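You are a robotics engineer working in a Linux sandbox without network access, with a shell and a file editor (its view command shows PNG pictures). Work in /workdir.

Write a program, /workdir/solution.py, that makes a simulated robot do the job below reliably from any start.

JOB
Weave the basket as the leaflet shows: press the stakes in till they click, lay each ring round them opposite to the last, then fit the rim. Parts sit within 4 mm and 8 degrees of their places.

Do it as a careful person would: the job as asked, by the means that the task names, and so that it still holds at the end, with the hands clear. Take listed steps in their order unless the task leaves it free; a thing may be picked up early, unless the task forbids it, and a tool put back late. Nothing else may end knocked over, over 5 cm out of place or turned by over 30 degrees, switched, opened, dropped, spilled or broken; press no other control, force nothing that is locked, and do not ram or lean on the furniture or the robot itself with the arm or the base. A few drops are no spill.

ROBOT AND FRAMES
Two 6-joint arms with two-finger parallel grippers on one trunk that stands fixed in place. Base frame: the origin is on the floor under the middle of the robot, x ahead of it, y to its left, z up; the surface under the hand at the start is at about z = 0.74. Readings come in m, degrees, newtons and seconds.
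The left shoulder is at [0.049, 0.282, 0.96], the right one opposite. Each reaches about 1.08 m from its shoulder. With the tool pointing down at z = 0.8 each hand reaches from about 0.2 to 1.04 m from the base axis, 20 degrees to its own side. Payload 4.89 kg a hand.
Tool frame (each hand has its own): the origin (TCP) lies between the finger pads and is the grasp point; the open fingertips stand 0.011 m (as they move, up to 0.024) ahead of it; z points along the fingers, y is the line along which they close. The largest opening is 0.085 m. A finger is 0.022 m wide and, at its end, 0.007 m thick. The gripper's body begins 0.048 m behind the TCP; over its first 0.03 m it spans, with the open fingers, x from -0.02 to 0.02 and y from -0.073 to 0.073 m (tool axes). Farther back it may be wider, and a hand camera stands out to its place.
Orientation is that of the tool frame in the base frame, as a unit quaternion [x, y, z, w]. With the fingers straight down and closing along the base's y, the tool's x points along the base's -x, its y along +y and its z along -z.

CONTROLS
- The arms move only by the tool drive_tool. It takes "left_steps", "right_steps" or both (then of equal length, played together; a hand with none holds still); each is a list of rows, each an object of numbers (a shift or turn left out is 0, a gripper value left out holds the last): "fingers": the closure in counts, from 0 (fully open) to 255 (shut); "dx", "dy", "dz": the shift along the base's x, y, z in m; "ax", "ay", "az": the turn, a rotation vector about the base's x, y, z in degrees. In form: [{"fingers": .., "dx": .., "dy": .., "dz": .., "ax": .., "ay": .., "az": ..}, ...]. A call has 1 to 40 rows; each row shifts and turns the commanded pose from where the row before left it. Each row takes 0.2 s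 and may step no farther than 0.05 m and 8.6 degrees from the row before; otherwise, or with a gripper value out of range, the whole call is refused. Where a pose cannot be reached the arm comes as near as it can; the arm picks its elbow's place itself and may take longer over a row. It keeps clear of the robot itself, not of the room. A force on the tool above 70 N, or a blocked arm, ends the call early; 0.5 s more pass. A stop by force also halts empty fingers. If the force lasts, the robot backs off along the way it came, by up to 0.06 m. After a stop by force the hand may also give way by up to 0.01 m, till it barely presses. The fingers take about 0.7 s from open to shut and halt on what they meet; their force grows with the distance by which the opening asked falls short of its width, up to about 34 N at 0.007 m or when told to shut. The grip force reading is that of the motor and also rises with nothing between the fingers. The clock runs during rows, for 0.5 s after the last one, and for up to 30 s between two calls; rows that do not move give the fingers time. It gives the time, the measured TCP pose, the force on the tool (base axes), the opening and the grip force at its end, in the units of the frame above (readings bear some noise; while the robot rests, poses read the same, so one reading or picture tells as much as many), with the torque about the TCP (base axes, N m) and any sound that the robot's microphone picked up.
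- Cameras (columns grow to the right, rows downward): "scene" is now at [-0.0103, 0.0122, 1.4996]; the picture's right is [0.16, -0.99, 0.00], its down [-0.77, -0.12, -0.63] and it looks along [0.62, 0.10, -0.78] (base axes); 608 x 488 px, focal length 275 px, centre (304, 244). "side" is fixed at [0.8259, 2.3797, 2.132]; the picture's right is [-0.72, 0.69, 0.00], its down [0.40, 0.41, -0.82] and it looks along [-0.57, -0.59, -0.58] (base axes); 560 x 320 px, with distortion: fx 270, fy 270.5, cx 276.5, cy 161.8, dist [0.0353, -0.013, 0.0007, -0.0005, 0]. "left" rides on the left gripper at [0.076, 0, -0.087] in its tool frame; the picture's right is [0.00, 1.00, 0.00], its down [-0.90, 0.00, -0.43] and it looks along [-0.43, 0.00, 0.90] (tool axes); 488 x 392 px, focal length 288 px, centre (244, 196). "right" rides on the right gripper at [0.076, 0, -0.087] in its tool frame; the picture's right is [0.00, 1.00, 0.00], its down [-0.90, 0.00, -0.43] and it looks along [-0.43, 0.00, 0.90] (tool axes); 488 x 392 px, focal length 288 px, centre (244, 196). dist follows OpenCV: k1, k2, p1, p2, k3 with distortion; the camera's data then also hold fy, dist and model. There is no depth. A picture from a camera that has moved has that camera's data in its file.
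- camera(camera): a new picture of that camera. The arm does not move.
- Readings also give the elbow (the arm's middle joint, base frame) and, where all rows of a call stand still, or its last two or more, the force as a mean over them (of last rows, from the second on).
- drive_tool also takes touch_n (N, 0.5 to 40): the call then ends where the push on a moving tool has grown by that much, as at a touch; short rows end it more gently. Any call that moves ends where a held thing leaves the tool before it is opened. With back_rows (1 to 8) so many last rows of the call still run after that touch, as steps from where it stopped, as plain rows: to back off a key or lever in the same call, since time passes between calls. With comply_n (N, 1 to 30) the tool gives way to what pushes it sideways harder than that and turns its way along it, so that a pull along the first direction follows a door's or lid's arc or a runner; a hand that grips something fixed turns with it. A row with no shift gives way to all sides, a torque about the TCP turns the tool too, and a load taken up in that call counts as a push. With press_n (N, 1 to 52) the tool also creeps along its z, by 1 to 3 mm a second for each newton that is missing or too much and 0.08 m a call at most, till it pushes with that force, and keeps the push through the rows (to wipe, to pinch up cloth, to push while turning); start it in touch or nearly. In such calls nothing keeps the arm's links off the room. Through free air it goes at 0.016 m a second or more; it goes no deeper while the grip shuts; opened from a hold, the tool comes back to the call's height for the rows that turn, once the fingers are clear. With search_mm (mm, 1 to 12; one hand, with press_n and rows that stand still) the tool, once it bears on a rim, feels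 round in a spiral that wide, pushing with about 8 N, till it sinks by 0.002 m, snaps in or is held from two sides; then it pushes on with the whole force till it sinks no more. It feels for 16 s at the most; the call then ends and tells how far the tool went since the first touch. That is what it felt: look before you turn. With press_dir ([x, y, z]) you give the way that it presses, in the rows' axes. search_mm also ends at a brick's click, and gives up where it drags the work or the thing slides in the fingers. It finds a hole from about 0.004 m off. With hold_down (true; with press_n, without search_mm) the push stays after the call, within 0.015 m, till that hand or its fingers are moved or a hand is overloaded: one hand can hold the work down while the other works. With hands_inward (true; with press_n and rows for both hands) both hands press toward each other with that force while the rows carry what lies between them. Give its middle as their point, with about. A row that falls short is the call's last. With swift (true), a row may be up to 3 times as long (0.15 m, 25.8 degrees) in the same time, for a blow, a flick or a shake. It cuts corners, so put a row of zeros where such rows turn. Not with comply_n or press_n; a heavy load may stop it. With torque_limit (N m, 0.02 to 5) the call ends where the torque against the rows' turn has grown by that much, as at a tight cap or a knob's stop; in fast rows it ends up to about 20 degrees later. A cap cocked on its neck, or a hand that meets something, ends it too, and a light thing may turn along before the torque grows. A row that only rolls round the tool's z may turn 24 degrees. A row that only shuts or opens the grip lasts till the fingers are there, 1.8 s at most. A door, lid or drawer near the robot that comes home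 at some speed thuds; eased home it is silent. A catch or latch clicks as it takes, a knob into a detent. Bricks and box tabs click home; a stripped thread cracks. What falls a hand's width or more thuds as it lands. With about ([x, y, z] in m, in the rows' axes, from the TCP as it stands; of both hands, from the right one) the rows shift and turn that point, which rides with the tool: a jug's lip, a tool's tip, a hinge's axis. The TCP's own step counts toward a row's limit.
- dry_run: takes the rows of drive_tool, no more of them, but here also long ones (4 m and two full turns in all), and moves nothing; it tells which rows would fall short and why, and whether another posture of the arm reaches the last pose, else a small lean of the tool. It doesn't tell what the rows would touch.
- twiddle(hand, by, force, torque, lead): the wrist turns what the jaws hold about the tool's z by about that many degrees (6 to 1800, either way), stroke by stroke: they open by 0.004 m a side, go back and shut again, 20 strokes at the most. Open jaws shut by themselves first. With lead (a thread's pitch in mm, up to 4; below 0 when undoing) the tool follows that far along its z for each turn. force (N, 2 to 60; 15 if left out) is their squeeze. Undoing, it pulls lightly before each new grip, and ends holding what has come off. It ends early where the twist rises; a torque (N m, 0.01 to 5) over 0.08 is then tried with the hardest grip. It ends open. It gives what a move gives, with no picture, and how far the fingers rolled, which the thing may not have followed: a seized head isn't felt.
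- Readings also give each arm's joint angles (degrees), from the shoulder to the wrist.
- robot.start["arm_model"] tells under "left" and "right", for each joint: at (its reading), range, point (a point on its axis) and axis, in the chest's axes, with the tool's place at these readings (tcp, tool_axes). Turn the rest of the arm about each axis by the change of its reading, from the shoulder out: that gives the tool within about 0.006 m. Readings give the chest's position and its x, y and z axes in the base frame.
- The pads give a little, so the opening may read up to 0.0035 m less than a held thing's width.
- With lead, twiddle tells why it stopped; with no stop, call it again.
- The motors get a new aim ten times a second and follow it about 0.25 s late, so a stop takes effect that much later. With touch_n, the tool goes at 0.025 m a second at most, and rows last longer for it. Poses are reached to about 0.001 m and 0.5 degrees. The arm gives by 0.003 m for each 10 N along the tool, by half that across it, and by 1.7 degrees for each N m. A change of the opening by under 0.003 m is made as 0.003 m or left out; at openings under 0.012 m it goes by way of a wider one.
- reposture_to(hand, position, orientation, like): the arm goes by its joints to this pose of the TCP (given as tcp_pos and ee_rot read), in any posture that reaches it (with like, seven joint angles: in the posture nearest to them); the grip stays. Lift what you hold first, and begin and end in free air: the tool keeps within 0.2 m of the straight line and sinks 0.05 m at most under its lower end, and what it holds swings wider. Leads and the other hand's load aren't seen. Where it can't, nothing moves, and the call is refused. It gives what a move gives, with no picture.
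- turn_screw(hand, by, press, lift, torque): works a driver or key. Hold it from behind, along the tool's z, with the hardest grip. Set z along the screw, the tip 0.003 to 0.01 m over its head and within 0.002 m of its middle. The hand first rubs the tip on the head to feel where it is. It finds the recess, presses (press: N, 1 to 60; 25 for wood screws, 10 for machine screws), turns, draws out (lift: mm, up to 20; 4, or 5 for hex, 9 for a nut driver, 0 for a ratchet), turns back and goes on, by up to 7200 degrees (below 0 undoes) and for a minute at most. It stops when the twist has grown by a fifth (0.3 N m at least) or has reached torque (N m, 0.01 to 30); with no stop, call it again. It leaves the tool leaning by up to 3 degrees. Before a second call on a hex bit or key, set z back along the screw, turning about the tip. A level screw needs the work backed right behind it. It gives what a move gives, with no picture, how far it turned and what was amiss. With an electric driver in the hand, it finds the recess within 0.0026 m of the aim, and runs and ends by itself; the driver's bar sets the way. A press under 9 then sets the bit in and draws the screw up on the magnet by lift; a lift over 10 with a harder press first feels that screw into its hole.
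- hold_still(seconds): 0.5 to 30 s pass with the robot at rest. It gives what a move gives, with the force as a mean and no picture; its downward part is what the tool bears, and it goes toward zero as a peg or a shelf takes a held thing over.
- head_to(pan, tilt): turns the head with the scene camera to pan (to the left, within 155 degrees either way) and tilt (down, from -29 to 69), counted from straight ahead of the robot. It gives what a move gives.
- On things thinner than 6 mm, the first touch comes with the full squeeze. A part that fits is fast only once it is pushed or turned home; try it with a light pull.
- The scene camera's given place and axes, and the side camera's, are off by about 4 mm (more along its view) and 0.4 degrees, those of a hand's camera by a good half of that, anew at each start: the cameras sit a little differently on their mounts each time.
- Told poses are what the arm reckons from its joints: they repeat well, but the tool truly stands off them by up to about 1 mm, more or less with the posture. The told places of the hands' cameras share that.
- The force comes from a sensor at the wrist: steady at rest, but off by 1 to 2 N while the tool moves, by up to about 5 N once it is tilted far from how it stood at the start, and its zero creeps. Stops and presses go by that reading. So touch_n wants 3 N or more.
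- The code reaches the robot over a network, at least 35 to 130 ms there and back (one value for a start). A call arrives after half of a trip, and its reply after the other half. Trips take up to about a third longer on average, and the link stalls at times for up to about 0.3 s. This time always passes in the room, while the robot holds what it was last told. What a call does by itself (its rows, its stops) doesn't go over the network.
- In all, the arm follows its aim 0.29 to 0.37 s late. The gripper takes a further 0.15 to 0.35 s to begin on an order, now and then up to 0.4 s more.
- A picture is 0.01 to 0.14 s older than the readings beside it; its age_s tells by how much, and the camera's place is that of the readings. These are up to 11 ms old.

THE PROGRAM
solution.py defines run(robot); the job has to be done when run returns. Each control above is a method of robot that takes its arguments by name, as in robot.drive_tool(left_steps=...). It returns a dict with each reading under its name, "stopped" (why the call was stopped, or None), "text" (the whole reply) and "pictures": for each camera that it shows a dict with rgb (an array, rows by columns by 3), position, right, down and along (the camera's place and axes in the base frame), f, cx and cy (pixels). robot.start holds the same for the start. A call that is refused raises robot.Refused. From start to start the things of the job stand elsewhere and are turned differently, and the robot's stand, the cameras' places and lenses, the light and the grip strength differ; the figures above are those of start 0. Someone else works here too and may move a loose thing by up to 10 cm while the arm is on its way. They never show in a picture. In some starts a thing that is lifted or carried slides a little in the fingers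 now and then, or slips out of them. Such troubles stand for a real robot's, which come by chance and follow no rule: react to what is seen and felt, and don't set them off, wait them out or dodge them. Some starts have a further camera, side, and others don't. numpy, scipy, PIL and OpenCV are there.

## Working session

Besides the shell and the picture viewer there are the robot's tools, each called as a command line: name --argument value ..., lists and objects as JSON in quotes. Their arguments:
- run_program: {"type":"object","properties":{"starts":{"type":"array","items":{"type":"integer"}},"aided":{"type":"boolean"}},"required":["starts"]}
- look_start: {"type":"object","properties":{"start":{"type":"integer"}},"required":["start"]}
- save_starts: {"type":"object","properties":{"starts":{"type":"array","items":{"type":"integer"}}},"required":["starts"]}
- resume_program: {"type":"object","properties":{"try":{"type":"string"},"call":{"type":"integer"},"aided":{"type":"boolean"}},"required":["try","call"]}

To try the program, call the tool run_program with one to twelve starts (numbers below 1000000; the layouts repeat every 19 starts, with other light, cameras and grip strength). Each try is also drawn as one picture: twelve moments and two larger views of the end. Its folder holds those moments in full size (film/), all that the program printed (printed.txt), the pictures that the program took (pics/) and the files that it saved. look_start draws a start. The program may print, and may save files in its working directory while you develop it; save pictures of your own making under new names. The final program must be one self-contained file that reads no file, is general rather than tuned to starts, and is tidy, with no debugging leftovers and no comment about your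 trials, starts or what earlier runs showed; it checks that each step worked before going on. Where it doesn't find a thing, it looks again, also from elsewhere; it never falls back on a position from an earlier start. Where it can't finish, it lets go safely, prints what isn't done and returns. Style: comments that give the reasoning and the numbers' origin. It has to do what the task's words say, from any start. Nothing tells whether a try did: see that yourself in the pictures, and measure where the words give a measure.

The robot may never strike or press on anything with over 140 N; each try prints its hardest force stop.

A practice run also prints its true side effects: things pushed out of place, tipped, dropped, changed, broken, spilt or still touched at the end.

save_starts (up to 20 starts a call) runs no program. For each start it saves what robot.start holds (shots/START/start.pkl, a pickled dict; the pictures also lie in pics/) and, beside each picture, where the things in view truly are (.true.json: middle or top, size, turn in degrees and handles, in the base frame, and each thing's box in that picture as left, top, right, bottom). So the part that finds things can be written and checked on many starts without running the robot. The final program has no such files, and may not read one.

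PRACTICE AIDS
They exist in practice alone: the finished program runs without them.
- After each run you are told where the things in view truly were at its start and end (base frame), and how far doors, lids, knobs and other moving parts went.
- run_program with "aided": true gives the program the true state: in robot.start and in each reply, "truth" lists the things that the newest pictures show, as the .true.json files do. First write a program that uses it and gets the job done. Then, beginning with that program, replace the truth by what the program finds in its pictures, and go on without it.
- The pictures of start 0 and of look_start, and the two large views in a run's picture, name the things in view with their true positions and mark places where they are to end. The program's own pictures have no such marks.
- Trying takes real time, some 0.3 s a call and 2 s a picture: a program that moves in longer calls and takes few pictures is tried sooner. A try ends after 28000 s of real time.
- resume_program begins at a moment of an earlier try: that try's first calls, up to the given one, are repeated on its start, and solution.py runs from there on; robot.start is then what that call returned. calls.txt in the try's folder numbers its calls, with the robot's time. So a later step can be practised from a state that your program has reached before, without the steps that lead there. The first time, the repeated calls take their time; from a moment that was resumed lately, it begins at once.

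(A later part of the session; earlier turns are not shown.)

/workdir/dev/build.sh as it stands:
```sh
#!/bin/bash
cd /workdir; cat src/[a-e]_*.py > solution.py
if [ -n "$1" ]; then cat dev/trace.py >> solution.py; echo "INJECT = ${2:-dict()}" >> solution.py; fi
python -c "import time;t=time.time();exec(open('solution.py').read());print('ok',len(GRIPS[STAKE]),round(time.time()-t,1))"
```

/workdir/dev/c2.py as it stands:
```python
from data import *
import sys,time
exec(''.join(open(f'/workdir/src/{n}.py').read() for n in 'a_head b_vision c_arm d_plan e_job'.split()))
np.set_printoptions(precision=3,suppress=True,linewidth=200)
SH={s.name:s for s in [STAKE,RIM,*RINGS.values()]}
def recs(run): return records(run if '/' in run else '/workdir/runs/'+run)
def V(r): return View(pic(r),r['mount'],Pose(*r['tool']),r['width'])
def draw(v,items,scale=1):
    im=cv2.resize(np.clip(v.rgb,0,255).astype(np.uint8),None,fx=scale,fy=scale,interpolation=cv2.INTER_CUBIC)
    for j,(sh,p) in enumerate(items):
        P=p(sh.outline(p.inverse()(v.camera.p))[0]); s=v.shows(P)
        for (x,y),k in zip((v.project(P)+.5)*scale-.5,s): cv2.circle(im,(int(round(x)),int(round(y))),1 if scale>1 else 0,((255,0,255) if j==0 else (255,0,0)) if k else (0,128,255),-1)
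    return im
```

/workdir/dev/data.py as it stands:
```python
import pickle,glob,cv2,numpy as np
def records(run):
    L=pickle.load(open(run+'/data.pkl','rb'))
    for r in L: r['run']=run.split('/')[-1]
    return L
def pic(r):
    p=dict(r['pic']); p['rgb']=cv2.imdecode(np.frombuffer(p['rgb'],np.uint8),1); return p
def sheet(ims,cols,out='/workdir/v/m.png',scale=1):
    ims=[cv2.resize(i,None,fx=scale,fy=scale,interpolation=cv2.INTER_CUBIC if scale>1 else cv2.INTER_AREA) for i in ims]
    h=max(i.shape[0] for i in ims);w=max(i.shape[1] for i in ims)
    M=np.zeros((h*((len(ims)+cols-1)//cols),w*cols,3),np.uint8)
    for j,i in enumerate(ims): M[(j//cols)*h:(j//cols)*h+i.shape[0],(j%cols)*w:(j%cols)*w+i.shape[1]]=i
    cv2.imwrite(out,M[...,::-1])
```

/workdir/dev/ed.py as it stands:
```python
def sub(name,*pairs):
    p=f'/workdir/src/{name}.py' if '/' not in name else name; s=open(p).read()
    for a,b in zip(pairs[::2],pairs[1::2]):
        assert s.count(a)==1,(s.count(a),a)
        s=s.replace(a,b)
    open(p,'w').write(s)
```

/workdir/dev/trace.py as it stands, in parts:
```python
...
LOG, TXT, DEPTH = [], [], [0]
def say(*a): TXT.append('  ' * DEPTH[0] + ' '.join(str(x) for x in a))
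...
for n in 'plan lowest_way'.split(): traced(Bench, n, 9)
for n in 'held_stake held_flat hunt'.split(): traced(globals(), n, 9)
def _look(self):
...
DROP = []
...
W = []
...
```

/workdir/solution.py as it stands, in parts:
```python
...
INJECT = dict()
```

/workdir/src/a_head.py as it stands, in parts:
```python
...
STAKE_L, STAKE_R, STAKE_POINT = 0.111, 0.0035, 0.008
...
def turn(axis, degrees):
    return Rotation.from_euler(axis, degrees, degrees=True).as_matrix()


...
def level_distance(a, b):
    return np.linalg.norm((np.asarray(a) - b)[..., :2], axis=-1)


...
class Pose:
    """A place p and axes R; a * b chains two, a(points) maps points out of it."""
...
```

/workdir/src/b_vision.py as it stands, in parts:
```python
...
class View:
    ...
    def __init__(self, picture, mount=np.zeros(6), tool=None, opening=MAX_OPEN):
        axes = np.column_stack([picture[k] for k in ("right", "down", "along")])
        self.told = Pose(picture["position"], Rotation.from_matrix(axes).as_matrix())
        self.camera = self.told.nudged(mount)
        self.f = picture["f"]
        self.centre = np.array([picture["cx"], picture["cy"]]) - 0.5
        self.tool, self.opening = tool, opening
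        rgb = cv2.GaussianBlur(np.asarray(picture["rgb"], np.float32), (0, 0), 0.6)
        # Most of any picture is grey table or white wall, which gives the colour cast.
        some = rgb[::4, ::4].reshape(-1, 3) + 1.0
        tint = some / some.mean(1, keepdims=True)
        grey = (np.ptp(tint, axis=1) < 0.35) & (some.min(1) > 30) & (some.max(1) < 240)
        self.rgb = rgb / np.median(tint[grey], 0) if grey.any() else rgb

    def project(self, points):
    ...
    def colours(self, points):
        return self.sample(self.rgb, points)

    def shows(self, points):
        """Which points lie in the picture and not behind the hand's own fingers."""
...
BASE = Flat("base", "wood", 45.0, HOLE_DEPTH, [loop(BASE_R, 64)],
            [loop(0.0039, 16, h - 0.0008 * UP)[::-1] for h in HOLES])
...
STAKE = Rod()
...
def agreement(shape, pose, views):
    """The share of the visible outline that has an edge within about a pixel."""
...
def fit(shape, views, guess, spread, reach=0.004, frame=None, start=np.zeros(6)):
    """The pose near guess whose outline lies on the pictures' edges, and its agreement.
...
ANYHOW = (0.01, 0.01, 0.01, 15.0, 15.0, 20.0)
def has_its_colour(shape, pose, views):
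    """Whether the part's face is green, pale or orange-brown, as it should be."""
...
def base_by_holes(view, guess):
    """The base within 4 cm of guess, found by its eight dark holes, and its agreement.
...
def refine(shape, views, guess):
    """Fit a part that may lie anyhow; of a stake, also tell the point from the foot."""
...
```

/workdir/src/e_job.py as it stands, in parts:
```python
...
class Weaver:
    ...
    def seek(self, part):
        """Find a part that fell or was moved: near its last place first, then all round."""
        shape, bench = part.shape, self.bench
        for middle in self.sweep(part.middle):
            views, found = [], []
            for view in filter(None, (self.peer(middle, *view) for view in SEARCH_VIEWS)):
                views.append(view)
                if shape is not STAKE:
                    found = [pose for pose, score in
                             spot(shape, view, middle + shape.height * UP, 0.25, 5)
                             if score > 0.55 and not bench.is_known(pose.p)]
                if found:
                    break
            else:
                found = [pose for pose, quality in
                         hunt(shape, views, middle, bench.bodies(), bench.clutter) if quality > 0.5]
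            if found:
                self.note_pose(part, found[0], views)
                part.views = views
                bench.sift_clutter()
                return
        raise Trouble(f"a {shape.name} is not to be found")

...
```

```bash
cd /workdir; grep -n "{}.*stopped" runs/009_start1/log.txt | cut -c1-200 | head; n=$(grep -n "{}.*stopped" runs/009_start1/log.txt | head -1 | cut -d: -f1); sed -n "$((n-14)),$((n+6))p" runs/009_start1/log.txt | cut -c1-220; echo ------; grep -n -A9 "pick <stake.*t8[0-9]\|pick <stake.*t9[3-9]" runs/009_start1/log.txt | cut -c1-200 | head -50
```

```text
194:    drive t409 left {} [0.9085 0.1963 0.8113] w 0.0182 [-0.8, -1.4, -0.3] stopped in row 26 (left hand): the force 
      look 78
    <confirm = True
    >plan = (left, G(pinch[-0.0088  0.      0.0223] w0.007 c1.2 a60 h0.052 True), P[0.9075 0.1938 0.7667] y87 t150, P[0.6268 0.0451 0.7555] y-105 t0)
    drive t381 left {'touch_n': 4} [0.9081 0.1942 0.8066] w 0.0185 [-4.0, -2.5, 1.2] stopped in row 3 (left hand): the force  
  <pick = None [2s]
  >seek <stake [0.9074 0.1918 0.743 ] t90 y87 astray>
    look 79
    look 80
    look 81
    look 82
    >hunt = ((P[0.9052 0.1409 0.7449] y87 t90, 0.506), (P[0.906  0.151  0.7443] y-91 t90, 0.478), (P[0.9049 0.125  0.7441] y85 t90, 0.474), (P[0.9034 0.1042 0.7445] y-93 t90, 0.474), (P[0.9052 0.1326 0.7443] y-93 t90, 0.
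  <seek = None [2s]
  >pick <stake [0.9086 0.1946 0.743 ] t90 y87> P[-0.0283  0.0283 -0.012 ] y0 t0
    >plan = (left, G(pinch[-0.0088  0.      0.0223] w0.007 c1.2 a60 h0.052 True), P[0.9087 0.1967 0.7667] y87 t150, P[0.6268 0.0451 0.7555] y-105 t0)
    drive t409 left {} [0.9085 0.1963 0.8113] w 0.0182 [-0.8, -1.4, -0.3] stopped in row 26 (left hand): the force 
    >confirm <stake [0.9086 0.1946 0.743 ] t90 y87>
      look 84
    <confirm = True
    >plan = (left, G(pinch[-0.0088  0.      0.0223] w0.007 c1.1 a60 h0.063 True), P[0.9089 0.203  0.7667] y87 t150, P[0.6268 0.0451 0.7555] y-105 t0)
    drive t413 left {'touch_n': 4} [0.9092 0.2026 0.8083] w 0.0182 [-3.2, -2.2, 1.1] stopped in row 3 (left hand): the force  
  <pick = None [2s]
------
400:  >pick <stake [ 0.6239 -0.1261  0.7491] t84 y-15> P[ 0.0283  0.0283 -0.012 ] y0 t0
401-    >plan = (right, G(pinch[0.     0.     0.0215] w0.007 c0.5 a60 h0.074 True), P[ 0.6508 -0.1384  0.7702] y-14 t152, P[0.6839 0.0454 0.7555] y105 t0)
402-    >confirm <stake [ 0.6239 -0.1261  0.7491] t84 y-15>
403-      look 129
404-    <confirm = False
405-  <pick = None
406-  >seek <stake [ 0.6239 -0.1261  0.7491] t84 y-15 astray>
407-    look 130
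408-    look 131
409-    look 132
--
414:  >pick <stake [ 0.624  -0.1259  0.7491] t84 y-15> P[ 0.0283  0.0283 -0.012 ] y0 t0
415-    >plan = (right, G(pinch[0.     0.     0.0215] w0.007 c0.5 a60 h0.074 True), P[ 0.6509 -0.1382  0.7702] y-14 t152, P[0.6839 0.0454 0.7555] y105 t0)
416-    >confirm <stake [ 0.624  -0.1259  0.7491] t84 y-15>
417-      look 136
418-    <confirm = False
419-  <pick = None
420-  >seek <stake [ 0.624  -0.1259  0.7491] t84 y-15 astray>
421-    look 137
422-    look 138
423-    look 139
--
428:  >pick <stake [ 0.646  -0.1315  0.751 ] t85 y-15> P[ 0.0283  0.0283 -0.012 ] y0 t0
429-    >plan = (right, G(pinch[0.     0.     0.0215] w0.007 c0.7 a60 h0.052 True), P[ 0.6521 -0.1381  0.7697] y-13 t152, P[0.6839 0.0454 0.7555] y120 t0)
430-    >confirm <stake [ 0.646  -0.1315  0.751 ] t85 y-15>
431-      look 143
432-    <confirm = False
433-  <pick = None
434-  >seek <stake [ 0.646  -0.1315  0.751 ] t85 y-15 astray>
435-    look 144
436-    look 145
437-    look 146
--
476:  >pick <stake [ 0.6241 -0.1263  0.7494] t84 y-15> P[ 0.0283  0.0283 -0.012 ] y0 t0
477-    >plan = (right, G(pinch[0.     0.     0.0215] w0.007 c0.5 a60 h0.074 True), P[ 0.651  -0.1386  0.7704] y-14 t152, P[0.6839 0.0454 0.7555] y105 t0)
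478-    >confirm <stake [ 0.6241 -0.1263  0.7494] t84 y-15>
479-      look 177
480-    <confirm = False
481-  <pick = None
482-  >seek <stake [ 0.6241 -0.1263  0.7494] t84 y-15 astray>
483-    look 178
484-    look 179
485-    look 180
--
490:  >pick <stake [ 0.6241 -0.126   0.7491] t84 y-15> P[ 0.0283  0.0283 -0.012 ] y0 t0
491-    >plan = (right, G(pinch[0.     0.     0.0215] w0.007 c0.5 a60 h0.074 True), P[ 0.6511 -0.1384  0.7701] y-14 t152, P[0.6839 0.0454 0.7555] y105 t0)
492-    >confirm <stake [ 0.6241 -0.126   0.7491] t84 y-15>
493-      look 184
494-    <confirm = False
495-  <pick = None
```

```bash
cd /workdir/dev && python - <<'E'
from c2 import *
L=recs('009_start1')
ims=[]
for n in (129,136):
    r=L[n]; v=V(r)
    P=[Pose(p,R) for s,p,R,a in r['parts'] if s=='stake' and not a and Pose(p,R).tilt>30]
    h=[x for x in L[:n] if x['tag']=='hunt'][-1]; W=[V(L[k]) for k in h['views']]
    p,q=refine(STAKE,[v]+W,P[0]); print(q,agreement(STAKE,p,[v]),agreement(STAKE,P[0],[v]),has_its_colour(STAKE,p,[v]), p.p-P[0].p)
    f=p(STAKE.face); print(v.shows(f).sum(), v.colours(f)[v.shows(f)].round())
    ims+=[draw(v,[(STAKE,p)],2)]
sheet(ims,2,scale=.8)
E
```

```text
0.9571485793306458 0.9392512344219203 0.8985317554827834 False [-0.  0.  0.]
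20 [[247. 253. 262.]
 [247. 252. 260.]
 [247. 252. 261.]
 [247. 253. 262.]
 [247. 253. 263.]
 [247. 252. 262.]
 [247. 252. 261.]
 [247. 252. 260.]
 [246. 252. 260.]
 [247. 252. 260.]
 [247. 253. 261.]
 [247. 252. 261.]
 [247. 253. 260.]
 [247. 252. 261.]
 [247. 253. 259.]
 [247. 252. 257.]
 [247. 251. 253.]
 [247. 252. 257.]
 [247. 252. 258.]
 [247. 252. 257.]]
0.9504083810787979 0.9585156257921033 0.9492748512766227 False [-0. -0.  0.]
20 [[247. 253. 265.]
 [247. 253. 263.]
 [247. 252. 264.]
 [247. 251. 263.]
 [247. 252. 265.]
 [247. 252. 264.]
 [246. 252. 263.]
 [246. 252. 264.]
 [247. 252. 264.]
 [247. 253. 264.]
 [246. 252. 264.]
 [247. 252. 262.]
 [247. 252. 263.]
 [247. 252. 263.]
 [247. 252. 263.]
 [247. 252. 262.]
 [247. 252. 261.]
 [247. 252. 263.]
 [247. 253. 264.]
 [247. 252. 262.]]
```

View /workdir/v/m.png

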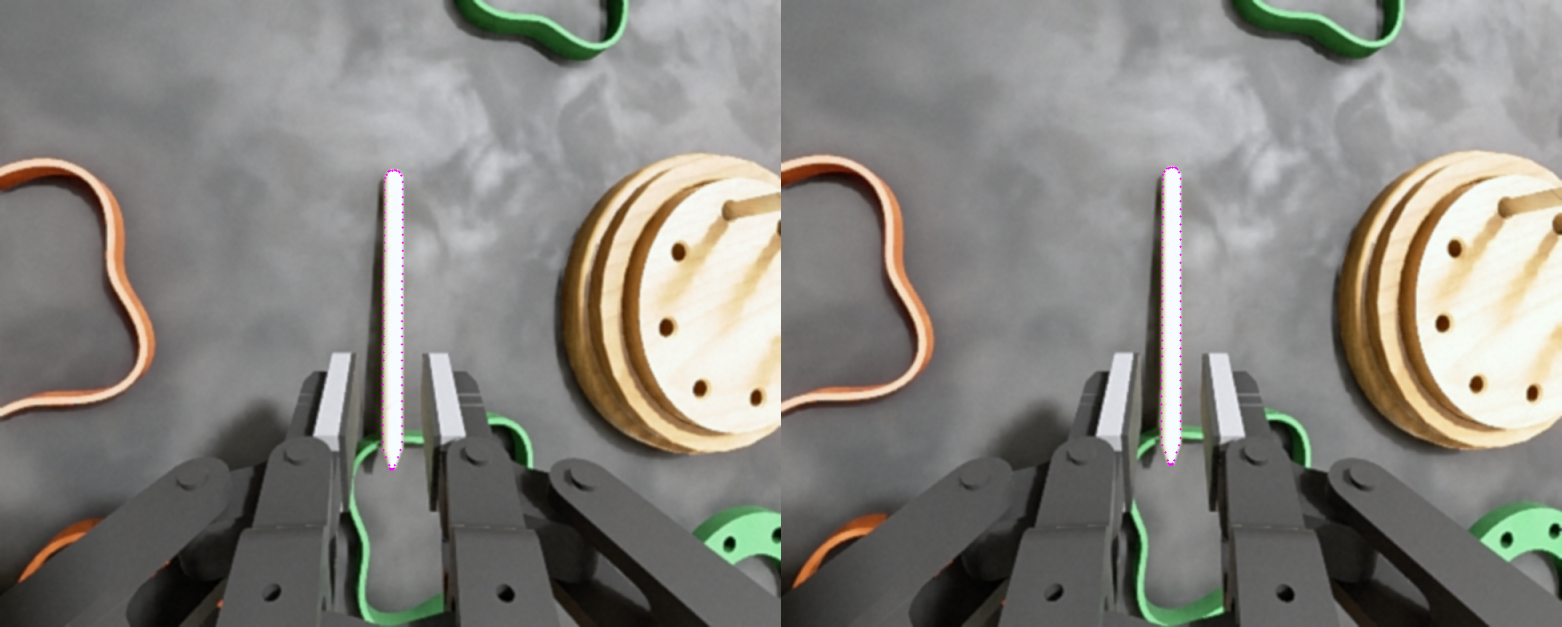

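```bash
cd /workdir && PYTHONPATH=dev python - <<'E'
from ed import sub
sub('b_vision','''        self.rgb = rgb / np.median(tint[grey], 0) if grey.any() else rgb
''','''        cast = np.median(tint[grey], 0) if grey.any() else np.ones(3, np.float32)
        self.rgb = np.minimum(rgb / cast, 250 / cast.max())     # what is overexposed stays white
''')
sub('e_job','if quality > 0.5]','if quality > 0.65]')
sub('/workdir/dev/trace.py',"for n in 'held_stake held_flat hunt'.split()","""_hunt = hunt
def hunt(shape, views, middle, *rest):
    if not INJECT.get('oracle'): return _hunt(shape, views, middle, *rest)
    nm = {'stake': 'stake', 'rim': 'rim'}.get(shape.name, shape.name.split()[0] + ' wavy')
    known = [p.middle for p in W[0].bench.parts if not p.astray and p.shape is shape]
    T = [t for v in views for t in LOG[v.n]['truth'] if nm in t['name'] and np.abs(t['centre'] - middle)[:2].max() < .19
         and all(np.linalg.norm(t['centre'] - q) > .012 for q in known)]
    if not T: return []
    t = min(T[::-1], key=lambda t: round(float(level_distance(t['centre'], middle)), 2)); say('ORACLE', t)
    c = [0, 0, STAKE_L / 2 if shape is STAKE else -shape.height / 2]; tilt = t.get('tilt', 0)
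    Rs = [turn('z', a) @ turn('y', tilt) @ turn('z', b) for a in range(0, 360, 2 if shape is STAKE else 15 if 2 < tilt < 178 else 360)
          for b in ([0] if shape is STAKE else np.arange(0, shape.period, 7.5))]
    best = max((Pose(t['centre'] - R @ c, R) for R in Rs), key=lambda p: agreement(shape, p, views[:3]))
    return [fit(shape, views, best, ANYHOW)]
for n in 'held_stake held_flat hunt'.split()""")
E
dev/build.sh dev "dict(stake=.7,ring=.5,rim=1,oracle=1)"
```

```text
ok 753 0.3
```

run_program --starts '[1,5]' --aided true

```text
start 1: the program ran to its end; ended at 1829 s after 1027 calls; force stops 0; side effects: none; picture: runs/010_start1/film.png
truly, at the start (base frame, m): orange wavy ring middle [0.575, 0.146, 0.745], turned -78.0 degrees; orange wavy ring middle [0.59, -0.248, 0.745], turned -45.0 degrees; white wavy ring middle [0.71, 0.283, 0.745], turned -83.0 degrees; green wavy ring middle [0.71, -0.122, 0.745], turned -52.0 degrees; green wavy ring middle [0.493, -0.026, 0.745], turned -67.0 degrees; white wavy ring middle [0.59, 0.282, 0.745], turned -38.0 degrees; orange wavy ring middle [0.715, -0.25, 0.745], turned -97.0 degrees; orange wavy ring middle [0.71, 0.157, 0.745], turned -45.0 degrees; basket rim middle [0.81, 0.017, 0.744], turned -80.0 degrees; rolled paper stake middle [0.808, -0.138, 0.802], turned 90.0 degrees; rolled paper stake middle [0.808, -0.178, 0.802], turned 90.0 degrees; rolled paper stake middle [0.808, -0.218, 0.802], turned 90.0 degrees; rolled paper stake middle [0.808, -0.258, 0.801], turned 90.0 degrees; rolled paper stake middle [0.852, -0.138, 0.802], turned 90.0 degrees; rolled paper stake middle [0.852, -0.177, 0.802], turned 90.0 degrees; rolled paper stake middle [0.852, -0.217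, 0.802], turned 90.0 degrees
truly, at the end (base frame, m): orange wavy ring middle [0.575, 0.146, 0.745], turned -78.0 degrees; orange wavy ring middle [0.59, -0.248, 0.745], turned -45.0 degrees; white wavy ring middle [0.71, 0.283, 0.745], turned -83.0 degrees; green wavy ring middle [0.71, -0.122, 0.745], turned -52.0 degrees; green wavy ring middle [0.493, -0.026, 0.745], turned -67.0 degrees; white wavy ring middle [0.59, 0.282, 0.745], turned -38.0 degrees; orange wavy ring middle [0.715, -0.25, 0.745], turned -97.0 degrees; orange wavy ring middle [0.71, 0.157, 0.745], turned -45.0 degrees; basket rim middle [0.81, 0.017, 0.744], turned -80.0 degrees; rolled paper stake middle [0.615, 0.016, 0.812], turned 0.0 degrees; rolled paper stake middle [0.625, 0.045, 0.812], turned -46.0 degrees; rolled paper stake middle [0.682, 0.048, 0.812], turned 87.0 degrees; rolled paper stake middle [0.808, -0.258, 0.802], turned 89.0 degrees; rolled paper stake middle [0.653, 0.058, 0.812], turned 59.0 degrees; rolled paper stake middle [0.852, -0.178, 0.802], turned 90.0 degrees; rolled paper stake middle [0.628, -0.012, 0.812], turned -92.0 degrees
Stopped: a stake is not to be found.  Not fitted: stake, stake, stake, orange ring, orange ring, white ring, green ring, green ring, white ring, orange ring, orange ring, rim
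{'pick': 15, 'injected': 5, 'seek': 11, 'hunt': 56, 'poke': 56, 'gauge': 7, 'set_aside': 4} cpu 25

start 5: the program ran to its end; ended at 9740 s after 5064 calls; force stops 0; side effects: none; picture: runs/010_start5/film.png
truly, at the start (base frame, m): orange wavy ring middle [0.669, 0.151, 0.745], turned -92.0 degrees; orange wavy ring middle [0.69, -0.247, 0.745], turned -45.0 degrees; white wavy ring middle [0.881, 0.291, 0.745], turned -93.0 degrees; green wavy ring middle [0.81, -0.122, 0.745], turned -52.0 degrees; green wavy ring middle [0.583, -0.048, 0.745], turned -111.0 degrees; white wavy ring middle [0.69, 0.283, 0.745], turned -38.0 degrees; orange wavy ring middle [0.81, -0.247, 0.745], turned -97.0 degrees; orange wavy ring middle [0.834, 0.17, 0.745], turned 13.0 degrees; basket rim middle [0.895, 0.021, 0.744], turned -80.0 degrees; rolled paper stake middle [0.908, -0.137, 0.802], turned 90.0 degrees; rolled paper stake middle [0.908, -0.177, 0.802], turned 90.0 degrees; rolled paper stake middle [0.952, -0.137, 0.802], turned 90.0 degrees; coin cell middle [0.67, -0.427, 0.756], turned -90.0 degrees; paper shade middle [0.76, -0.352, 0.775], turned -90.0 degrees; tea light body middle [0.67, -0.497, 0.747], turned -90.0 degrees; gold bead middle [0.74, -0.442, 0.749], turned 90.0 degrees
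truly, at the end (base frame, m): orange wavy ring middle [0.67, 0.152, 0.745], turned -92.0 degrees; orange wavy ring middle [0.69, -0.247, 0.745], turned -45.0 degrees; white wavy ring middle [0.881, 0.291, 0.745], turned -93.0 degrees; green wavy ring middle [0.81, -0.122, 0.745], turned -52.0 degrees; green wavy ring middle [0.583, -0.048, 0.745], turned -111.0 degrees; white wavy ring middle [0.69, 0.283, 0.745], turned -38.0 degrees; orange wavy ring middle [0.81, -0.247, 0.745], turned -97.0 degrees; orange wavy ring middle [0.834, 0.17, 0.745], turned 13.0 degrees; basket rim middle [0.895, 0.021, 0.744], turned -80.0 degrees; rolled paper stake middle [0.721, 0.033, 0.813], turned 134.0 degrees; rolled paper stake middle [0.572, 0.08, 0.75], turned 161.0 degrees; rolled paper stake middle [0.484, 0.076, 0.744], turned -57.0 degrees; rolled paper stake middle [0.45, 0.014, 0.744], turned 153.0 degrees; rolled paper stake middle [0.474, 0.1, 0.743], turned -73.0 degrees; rolled paper stake middle [0.543, 0.095, 0.743], turned 1.0 degrees; rolled paper stake middle [0.902, -0.098, 0.761], turned -127.0 degrees
SLIPPED [0.5432 0.1285 0.8468] 0.0
SLIPPED [0.6582 0.0858 0.8884] 0.0
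SLIPPED [0.7256 0.1122 0.8357] 0.0
SLIPPED [0.6022 0.1142 0.8714] 0.0
Stopped: a stake would not go in its place.  Not fitted: stake, stake, stake, stake, stake, stake, stake, stake, orange ring, orange ring, white ring, green ring, green ring, white ring, orange ring, orange ring, rim
{'pick': 81, 'injected': 4, 'seek': 74, 'hunt': 91, 'poke': 597, 'gauge': 60, 'set_aside': 60} cpu 167
```

```bash
cd /workdir; grep -v "look [0-9]*$" runs/010_start5/log.txt | sed -n 1,75p | cut -c1-180 | sed 's/stopped in row.*force/STOP/'
```

```text
>calibrate_on left P[0.7604 0.0237 0.768 ] y0 t0
<calibrate_on = True
>calibrate_on right P[0.7604 0.0237 0.768 ] y0 t0
<calibrate_on = True
>find_block (V13, V6)
<find_block = V14
base P[0.7553 0.018  0.768 ] y0 t0 block P[ 0.93   -0.1966  0.766 ] y0 t0 ['P[0.7557 0.0175 0.7679] y0 t0', 'P[0.755  0.0185 0.7682] y0 t0']
<orange ring [0.6699 0.1505 0.75  ] t0 y-2>
<orange ring [ 0.6901 -0.2475  0.75  ] t0 y-45>
<green ring [ 0.5837 -0.0487  0.75  ] t0 y-21>
<green ring [ 0.8107 -0.1212  0.75  ] t0 y38>
<orange ring [ 0.8107 -0.2468  0.75  ] t0 y-7>
<orange ring [0.8351 0.1702 0.75  ] t0 y13>
<white ring [0.6966 0.2899 0.75  ] t0 y-39>
<white ring [0.8819 0.2922 0.75  ] t0 y-3>
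<rim [0.8958 0.0215 0.748 ] t0 y11>
>install <stake [ 0.9078 -0.1367  0.7995] t0 y0> P[-0.0283  0.0283 -0.012 ] y0 t0
  >pick <stake [ 0.9078 -0.1367  0.7995] t0 y0> P[-0.0283  0.0283 -0.012 ] y0 t0
    >plan = (right, G(pinch[0.003 0.    0.012] w0.007 c0.0 a15 h0.091 True), P[ 0.9076 -0.1367  0.849 ] y-15 t165, P[0.7266 0.0467 0.7562] y30 t0)
    drive t79 right {'touch_n': 4} [ 0.907  -0.1367  0.8491] w 0.018 [-0.1, 0.9, -0.7]  
    drive t84 right {} [ 0.9072 -0.1369  0.8489] w 0.0068 [-0.3, 0.9, -0.6]  
  <pick = P[0.7266 0.0467 0.7562] y30 t0
  >press_in <stake [ 0.9078 -0.1367  0.7995] t0 y0> P[0.7266 0.0467 0.7562] y30 t0
    >lowest_way = (P[ 0.9072 -0.1369  0.886 ] y-14 t165, P[0.7263 0.0462 0.886 ] y30 t165)
    INJECTED DROP [0.727  0.046  0.8862]
    drive t91 right {} [0.727  0.0459 0.8862] w 0.0148 [-0.6, 1.1, -0.7]  
  !press_in Slipped()
  drive t92 right {} [0.727  0.0459 0.8862] w 0.018 [-0.8, 1.4, -0.7]  
  >seek <stake [0.7272 0.0463 0.8368] t0 y29 astray>
    >hunt
      ORACLE {'name': 'rolled paper stake', 'centre': [0.727, 0.046, 0.813], 'size': [0.007, 0.007, 0.111], 'yaw': 136.0, 'tilt': 0, 'foot_top_z': [0.757, 0.868]}
    <hunt = ((P[0.7272 0.0472 0.7581] y64 t0, 0.464))
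    >hunt
      ORACLE {'name': 'rolled paper stake', 'centre': [0.727, 0.046, 0.813], 'size': [0.007, 0.007, 0.111], 'yaw': 136.0, 'tilt': 0, 'foot_top_z': [0.757, 0.868]}
    <hunt = ((P[0.7262 0.047  0.7584] y-25 t0, 0.532))
    >hunt
      ORACLE {'name': 'rolled paper stake', 'centre': [0.727, 0.046, 0.813], 'size': [0.007, 0.007, 0.111], 'yaw': 136.0, 'tilt': 0, 'foot_top_z': [0.757, 0.868]}
    <hunt = ((P[0.7279 0.049  0.7576] y27 t1, 0.498))
    >hunt
      ORACLE {'name': 'rolled paper stake', 'centre': [0.727, 0.046, 0.813], 'size': [0.007, 0.007, 0.111], 'yaw': 136.0, 'tilt': 0, 'foot_top_z': [0.757, 0.868]}
    <hunt = ((P[0.725  0.0484 0.7577] y18 t3, 0.564))
    >hunt
      ORACLE {'name': 'rolled paper stake', 'centre': [0.727, 0.046, 0.813], 'size': [0.007, 0.007, 0.111], 'yaw': 136.0, 'tilt': 0, 'foot_top_z': [0.757, 0.868]}
    <hunt = ((P[0.7215 0.0525 0.7639] y92 t21, 0.395))
    >hunt = ()
    >hunt = ()
    >hunt = ()
    >hunt = ()
    >hunt = ()
    >hunt = ()
  !seek Trouble('a stake is not to be found')
!install Trouble('a stake is not to be found')
>install <stake [ 0.9079 -0.1767  0.7995] t0 y0> P[-0.0283  0.0283 -0.012 ] y0 t0
  >pick <stake [ 0.9079 -0.1767  0.7995] t0 y0> P[-0.0283  0.0283 -0.012 ] y0 t0
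    >plan = (right, G(pinch[0.003 0.    0.012] w0.007 c0.0 a15 h0.091 True), P[ 0.9077 -0.1767  0.849 ] y-15 t165, P[0.7266 0.0467 0.7562] y30 t0)
    drive t310 right {'touch_n': 4} [ 0.9076 -0.177   0.8486] w 0.018 [-0.8, 0.0, 0.4]  
    drive t314 right {} [ 0.9076 -0.1772  0.8496] w 0.0068 [-0.5, -0.2, 0.2]  
  <pick = P[0.7266 0.0467 0.7562] y30 t0
  >press_in <stake [ 0.9079 -0.1767  0.7995] t0 y0> P[0.7266 0.0467 0.7562] y30 t0
    >lowest_way = (P[ 0.9076 -0.1772  0.8867] y-14 t165, P[0.7263 0.0468 0.8867] y30 t165)
    drive t322 right {'touch_n': 5} [0.727  0.0483 0.878 ] w 0.0068 [0.0, 1.1, -0.3]  
    >poke <stake [ 0.9079 -0.1767  0.7995] t0 y0> P[0.7256 0.0462 0.7562] y31 t0
      drive t323 right {'touch_n': 5} [0.7251 0.0458 0.8772] w 0.0068 [-0.3, 1.4, -0.4]  
      drive t326 right {'touch_n': 5} [0.7255 0.0467 0.8716] w 0.0068 [0.1, 1.4, 0.1] STOP 
    <poke = 0.000
    >gauge <stake [ 0.9079 -0.1767  0.7995] t0 y0> P[0.7256 0.0462 0.7562] y31 t0
      >poke <stake [ 0.9079 -0.1767  0.7995] t0 y0> P[0.7197 0.0517 0.7562] y31 t0
        drive t330 right {'touch_n': 5} [0.72   0.0513 0.8781] w 0.0068 [0.1, 1.5, -0.5]  
        drive t335 right {'touch_n': 5} [0.7192 0.0516 0.8717] w 0.0068 [0.0, 1.1, 0.0] STOP 
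      <poke = 0.000
      >held_stake = P[0.0238 0.0001 0.1008] y0 t167
    <gauge = True
    >poke <stake [ 0.9079 -0.1767  0.7995] t0 y0> P[0.7256 0.0462 0.7562] y31 t0
      drive t345 right {'touch_n': 5} [0.726  0.0479 0.8774] w 0.0068 [0.0, 2.2, 0.6]  
      drive t350 right {'touch_n': 5} [0.7259 0.0463 0.8717] w 0.0068 [0.4, 1.0, 1.4] STOP 
```

```bash
cd /workdir; cat > dev/brief.sh <<'E'
#!/bin/bash
# condensed log of a run
python - "$@" <<'P'
import sys,re
out=[];cur=''
for l in open(f'/workdir/runs/{sys.argv[1]}/log.txt'):
    s=re.sub(r' +',' ',l.strip()); s=re.sub(r'(\d\.\d\d\d)\d',r'\1',s).replace('0.','.').replace('[ ','[').replace(' ]',']')
    if s.startswith('>install'): out.append(cur); cur=s[9:].split('[')[0].strip('< ')+':'
    elif s.startswith('>plan') and '=' in s:
        m=re.search(r'\((\w)\w+, G\(pinch\[(\S+).* (c\S+ a\S+ h\S+) (\w)',s); t=f' {m[1]}({m[3]} {m[4]})'
        if not cur.endswith(t): cur+=t
    elif s.startswith('INJECTED'): cur+=' DROP'
    elif s.startswith('SLIPPED'): cur+=' SLIP'+s[8:]
    elif s.startswith('ORACLE'): pass
    elif s.startswith('>pick') and ('DROP' in cur or 'SLIP' in cur or 'aside' in cur or 'gone' in cur): cur+=' @'+s[s.index('['):s.index('>',2)]
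    elif 'hunt =' in s:
        m=re.search(r't(\d+), (\d?\.\d\d)',s); cur+=f' H{m[2]}t{m[1]}' if m else ' H-'
    elif s.startswith('<poke'): cur+=' p%d'%round(1000*float(s.split()[2]))
    elif s.startswith('<gauge'): cur+=' G'+s.split()[2][0]
    elif s.startswith('<confirm = False'): cur+=' gone'
    elif s.startswith('<pick = None'): cur+=' nopick'
    elif s.startswith('>set_aside'): cur+=' aside'
    elif s.startswith(('<press_in','<thread_on','<is_laid')): cur+=' '+s[1:5]+s.split()[2][0]
    elif s.startswith('!install'): cur+=' '+s[9:]
    elif s.startswith('drive') and '{}' in s and 'stopped' in s: cur+=' FORCE!'
print('\n'.join(x[:700] for x in out[1:]+[cur]))
P
E
chmod +x dev/brief.sh; dev/brief.sh 010_start1; echo; dev/brief.sh 010_start5 | sed 's/\( p-\?0\)\+/ p0*/g' | head -5
```

```text
stake: r(c.0 a15 h.091 T) DROP H.55t0 H.64t0 H.55t2 H.49t1 H.43t4 H- H- H- H- H- H- Trouble('a stake is not to be found')
stake: r(c.0 a15 h.091 T) p0 p0 GT p0 p0 p0 p0 p0 p0 p0 p0 p1 presF aside H.95t90 @[.553 -.162 .743] t90 y-151 l(c1.1 a60 h.085 T) p0 GT p0 p0 p0 p0 p0 p0 p0 p0 p0 presF aside H.95t90 @[.444 .092 .743] t90 y90 l(c1.1 a60 h.085 T) gone nopick H.95t90 @[.361 .096 .743] t90 y90 l(c1.1 a60 h.085 T) p0 GT p0 p0 p0 p0 p0 p11 presT
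stake: l(c1.5 a30 h.091 T) p0 p0 GT p0 p0 p0 p0 p12 presT
stake: r(c.0 a15 h.091 T) DROP H.42t1 H.41t1 H- H- H.95t90 @[.526 -.132 .743] t90 y-160 r(c.5 a90 h.074 F) nopick aside H.94t90 @[.581 -.111 .743] t90 y-150 l(c1.1 a60 h.085 T) p0 GT p0 p0 p0 p0 p12 presT
stake: r(c.0 a15 h.091 T) DROP H.63t0 H.68t0 @[.682 .047 .811] t0 y-120 r(c.0 a15 h.091 T) p10 presT
stake: r(c.0 a15 h.091 T) p0 p0 GT p0 p0 p0 p0 p0 p0 p0 p0 p0 presF aside H.84t1 @[.579 -.112 .794] t1 y152 r(c.0 a15 h.091 T) p-1 p-1 GT p12 presT
stake: r(c.0 a15 h.091 T) DROP H.59t0 H.52t1 H.56t1 H- H- H- H- H- H- H- H- Trouble('a stake is not to be found')
stake: r(c.0 a15 h.091 T) DROP H.60t1 H.53t1 H.62t1 H- H- H- H- H- H- H- H- Trouble('a stake is not to be found')
stake: H- H- H- H- H- H.53t1 H- H- H- H.59t1 H- Trouble('a stake is not to be found')

stake: r(c.0 a15 h.091 T) DROP H.46t0 H.53t0 H.49t1 H.56t3 H.39t21 H- H- H- H- H- H- Trouble('a stake is not to be found')
stake: r(c.0 a15 h.091 T) p0* GT p0* presF aside H.95t90 @[.499 .067 .743] t90 y-148 l(c1.2 a60 h.096 T) p0* GT p0* presF aside H.91t90 @[.546 .092 .743] t90 y90 l(c1.1 a60 h.085 T) p0* GT p0* presF aside H.91t90 @[.544 .092 .743] t90 y91 l(c1.1 a60 h.085 T) p0* GT p-1 p0* p-1 p-1 p-1 p0* p-1 p0* presF aside H.89t90 @[.543 .091 .743] t90 y91 l(c1.1 a60 h.085 T) gone nopick H.93t90 @[.455 .087 .743] t90 y91 l(c1.1 a60 h.085 T) p0* GT p0* p1 presF aside H.91t90 @[.543 .094 .743] t90 y91 l(c1.1 a60 h.085 T) p0* GT p0* presF aside H.91t90 @[.543 .092 .743] t90 y91 l(c1.1 a60 h.085 T) p-1 
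stake: r(c1.5 a30 h.091 T) DROP H.75t1 @[.839 -.044 .794] t1 y51 r(c.0 a15 h.091 T) p0* GT p0* presF aside H.86t90 @[.543 .094 .743] t90 y92 l(c1.1 a60 h.085 T) p0* GT p0* presF aside H.87t83 @[.541 .098 .749] t83 y90 l(c.2 a60 h.096 T) l(c.1 a60 h.085 T) p-1 GT p0* p1 p1 p0* presF aside H.89t84 @[.543 .093 .749] t84 y90 l(c.2 a60 h.096 T) l(c.7 a45 h.096 T) p0* GT p0* presF aside H.92t90 @[.563 .083 .743] t90 y63 l(c1.0 a45 h.074 T) p0* GT p0* presF aside H.91t85 @[.544 .091 .748] t85 y60 l(c.5 a45 h.074 T) p0* GT p0* presF aside H.90t85 @[.544 .092 .749] t85 y60 l(c
stake: r(c1.5 a30 h.091 T) DROP H.76t1 @[.883 -.107 .793] t1 y8 r(c.0 a15 h.091 T) p0* GT p0* presF aside H.90t90 @[.568 .080 .743] t90 y60 l(c1.0 a45 h.074 T) nopick H.91t90 @[.568 .080 .743] t90 y60 l(c1.2 a45 h.096 T) nopick H.93t90 @[.568 .080 .743] t90 y60 l(c1.2 a45 h.052 T) p0* GT p0* presF aside H.86t85 @[.544 .094 .749] t85 y61 l(c.5 a45 h.074 T) nopick H.85t85 @[.544 .094 .749] t85 y61 l(c.7 a45 h.096 T) p-1 GT p0* presF aside H.87t90 @[.549 .090 .743] t90 y61 l(c1.0 a45 h.074 T) nopick H.90t90 @[.549 .090 .743] t90 y61 l(c1.2 a45 h.096 T) nopick H.89t90 @[.549 .090 .743] t90 y61 l(c1.2 a45 h.052 T) p1 GT p0* p
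stake: r(c.0 a15 h.091 T) p0* GT p0* presF aside H.92t90 @[.544 .092 .743] t90 y60 l(c1.0 a45 h.074 T) nopick H.90t90 @[.544 .092 .743] t90 y60 l(c1.2 a45 h.096 T) SLIP[.658 .085 .888] FORCE! H.92t90 @[.675 .101 .743] t90 y12 l(c1.2 a45 h.096 T) SLIP[.725 .112 .835] FORCE! H.89t90 @[.681 .102 .743] t90 y-167 l(c.7 a90 h.096 F) l(c1.2 a45 h.096 T) p0* GT p0* presF aside H.89t85 @[.543 .093 .748] t85 y90 l(c.6 a60 h.085 T) p-1 GT p0* presF aside H.87t85 @[.543 .091 .748] t85 y90 l(c.6 a60 h.085 T) p-1 GT p0* presF aside H.88t85 @[.543 .091 .748] t85 y90 l(c.6 a60 h.085 T) p-1 GT p0*
```

```bash
cd /workdir; grep -n "ORACLE" runs/010_start1/log.txt | cut -c1-130 | awk '{k=$8$9$10} k!=p{print} {p=k}' | head -12; awk '/>install/{n++} n==2||n==3' runs/010_start1/log.txt | grep "look\|held_stake\|press_in\|aside" | cut -c1-120 | tr -s ' ' | tr '\n' ';' | cut -c1-2000
```

```text
51:      ORACLE {'name': 'rolled paper stake', 'centre': [0.626, 0.046, 0.813], 'size': [0.007, 0.007, 0.111], 'yaw': 135.0, 'tilt
192:      ORACLE {'name': 'rolled paper stake', 'centre': [0.552, -0.164, 0.744], 'size': [0.007, 0.007, 0.111], 'yaw': 119.0, 'ti
267:      ORACLE {'name': 'rolled paper stake', 'centre': [0.445, 0.094, 0.744], 'size': [0.007, 0.007, 0.111], 'yaw': 0.0, 'tilt'
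283:      ORACLE {'name': 'rolled paper stake', 'centre': [0.361, 0.098, 0.744], 'size': [0.007, 0.007, 0.111], 'yaw': -180.0, 'ti
402:      ORACLE {'name': 'rolled paper stake', 'centre': [0.852, -0.178, 0.802], 'size': [0.007, 0.007, 0.111], 'yaw': 90.0, 'til
428:      ORACLE {'name': 'rolled paper stake', 'centre': [0.525, -0.133, 0.743], 'size': [0.007, 0.007, 0.111], 'yaw': 110.0, 'ti
452:      ORACLE {'name': 'rolled paper stake', 'centre': [0.58, -0.112, 0.743], 'size': [0.007, 0.007, 0.111], 'yaw': 120.0, 'til
521:      ORACLE {'name': 'rolled paper stake', 'centre': [0.682, 0.048, 0.813], 'size': [0.007, 0.007, 0.111], 'yaw': 88.0, 'tilt
622:      ORACLE {'name': 'rolled paper stake', 'centre': [0.579, -0.113, 0.796], 'size': [0.007, 0.007, 0.111], 'yaw': -165.0, 't
673:      ORACLE {'name': 'rolled paper stake', 'centre': [0.808, -0.258, 0.802], 'size': [0.007, 0.007, 0.111], 'yaw': 89.0, 'til
 >press_in <stake [ 0.8081 -0.1778 0.7991] t0 y-0> P[0.6271 0.0456 0.7557] y30 t0; look 78; look 79; look 80; look 81; >held_stake = P[0.0214 0.0001 0.0999] y-0 t169; <press_in = False; >set_aside <stake [ 0.8081 -0.1778 0.7991] t0 y-0>; <set_aside = None; look 82; look 83; look 84; look 85; look 86; look 88; >press_in <stake [ 0.5528 -0.1634 0.7431] t90 y-151> P[0.6268 0.0451 0.7555] y-90 t0; look 89; look 90; look 91; look 92; >held_stake = P[0.0642 0. 0.0656] y-0 t121; <press_in = False; >set_aside <stake [ 0.5528 -0.1634 0.7431] t90 y-151>; <set_aside = None; look 93; look 94; look 95; look 96; look 97; look 99; look 100; look 101; look 102; look 103; look 104; look 106; >press_in <stake [0.3613 0.0959 0.7431] t90 y90> P[0.6268 0.0451 0.7555] y-90 t0; look 107; look 108; look 109; look 110; >held_stake = P[ 0.0649 -0. 0.065 ] y-0 t120; <press_in = True; >press_in <stake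 [ 0.8522 -0.1379 0.7991] t0 y-0> P[0.6551 0.0567 0.7555] y-60 t0; look 111; look 112; look 113; look 114; >held_stake = P[0.0496 0.0001 0.0902] y0 t149; <press_in = True;
```

```bash
cd /workdir/dev && cat > t_yaw.py <<'E'
from c2 import *
for run in sys.argv[1:]:
    L=recs(run); B=Pose(*[x for x in L if x['tag']=='bench'][0]['base']); out=[]
    idx=[n for n,r in enumerate(L) if r['tag']=='look' and r['width']<.01]
    for n in idx[::max(1,len(idx)//14)]:
        r=L[n]; v=V(r); p,q=base_by_holes(v,B)
        out.append(f"{n}{r['cam'][0]} {np.round(1000*(p.p-B.p)[:2],1)} y{p.yaw:.1f} q{q:.2f}")
    print(run,'; '.join(out))
    print({(t['name'],t['yaw'],str(t['centre'])) for r in L if r['tag']=='look' for t in r['truth'] or [] if 'base' in t['name'] or 'turn' in t['name']})
E
python t_yaw.py 010_start1 010_start5 009_start0 009_start1 | cut -c1-900
python - <<'E'
from c2 import *
L=recs('010_start1'); B=Pose(*[x for x in L if x['tag']=='bench'][0]['base'])
sheet([draw(V(L[n]),[(BASE,B)],1) for n in (78,81,89,107,111,114)],3,scale=1)
E
```

```text
010_start1 78r [-0.6  0.3] y1.5 q0.68; 80r [-0.8 -0.2] y3.5 q0.71; 89l [-0.1 -0.7] y4.4 q0.70; 91l [-0.3  0.1] y4.2 q0.78; 107l [-0.6 -0.3] y4.1 q0.70; 109l [-0.2 -0.4] y4.3 q0.78; 111l [0.1 0.3] y3.8 q0.73; 113l [0.7 0.2] y3.5 q0.75; 149l [-0.1  0.6] y2.7 q0.70; 151l [-0.6 -0. ] y2.7 q0.76; 165r [0.6 0.4] y3.7 q0.60; 167r [ 0.7 -0.4] y2.7 q0.66; 169r [ 0.6 -0.2] y3.1 q0.62; 177r [ 0.7 -0. ] y3.0 q0.64; 179r [ 0.7 -0.5] y3.1 q0.65
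set()
010_start5 77r [-1.1  0.5] y1.7 q0.65; 129l [ 1.1 -1.1] y3.4 q0.68; 180r [-1.3 -0.2] y4.4 q0.69; 225l [ 0.1 -0.5] y13.2 q0.75; 296l [ 0.2 -1. ] y13.9 q0.63; 376l [ 0.2 -0.7] y13.6 q0.75; 421l [ 0.2 -0.6] y13.7 q0.75; 506l [ 0.7 -0.3] y13.9 q0.77; 565l [ 0.7 -1.3] y13.7 q0.71; 624l [ 0.7 -0.6] y14.1 q0.76; 662l [ 0.7 -0.6] y14.0 q0.75; 707l [ 0.7 -0.6] y14.1 q0.76; 771l [ 0.8 -0.9] y14.0 q0.70; 816l [ 0.7 -0.9] y14.3 q0.71; 861l [ 0.7 -0.7] y14.2 q0.78
set()
009_start0 16r [-1.  0.] y-0.1 q0.78; 17r [-0.5  0.1] y-0.1 q0.75; 18r [-0.6  0.1] y-0.1 q0.77; 19r [-0.7  0. ] y-0.1 q0.75; 20r [-0.6  0. ] y-0.1 q0.77; 21r [-0.4  0.1] y-0.1 q0.75; 22r [-0.7 -0. ] y-0.2 q0.75; 23r [-0.6  0.2] y-0.1 q0.74; 24r [-0.4  0. ] y-0.1 q0.78; 88l [ 0.8 -0.3] y-0.2 q0.77; 89l [ 0.9 -0.2] y-0.3 q0.78; 90l [ 1.5 -0.3] y-0.7 q0.74; 91l [ 1.5 -0.7] y-0.4 q0.73; 92l [ 1.4 -0.6] y-0.3 q0.75; 93l [ 1.5 -0.9] y-0.5 q0.73; 94l [ 0.2 -0. ] y-1.4 q0.71; 95l [0.9 0. ] y-1.7 q0.63; 96l [1.1 0.1] y-1.4 q0.68; 97l [ 1.  -0.7] y-1.7 q0.59; 137l [0.4 0. ] y-1.2 q0.69; 138l [0.3 0.5] y-1.5 q0.67; 139l [ 0.3 -0.4] y-1.3 q0.66; 140l [0.  0.9] y-1.6 q0.68
set()
009_start1 16r [0.2 0.4] y-0.2 q0.73; 18r [-0.2  0.3] y-0.1 q0.74; 20r [-0.2  0.2] y-0.2 q0.73; 22r [-0.1  0.2] y-0.2 q0.72; 109l [-0.3 -0.1] y-0.3 q0.80; 111l [-0.3 -0.1] y-0.4 q0.75; 113l [ 0.2 -0.3] y-1.0 q0.77; 115r [0.4 0.4] y-1.0 q0.61; 117r [0.5 0.6] y-0.9 q0.57; 119r [0.5 0.2] y-1.1 q0.54; 121r [0.3 0.5] y-1.0 q0.66; 239r [0.5 0.2] y-1.0 q0.63; 241r [0.6 0.3] y-1.7 q0.64; 243r [0.8 0.3] y-1.7 q0.67; 245r [1.  0.4] y-1.7 q0.64; 247r [0.5 0.5] y-1.6 q0.63; 249r [0.4 0.5] y-1.6 q0.63; 251r [0.6 0.4] y-1.7 q0.63; 253r [0.6 0.3] y-1.6 q0.63
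set()
```

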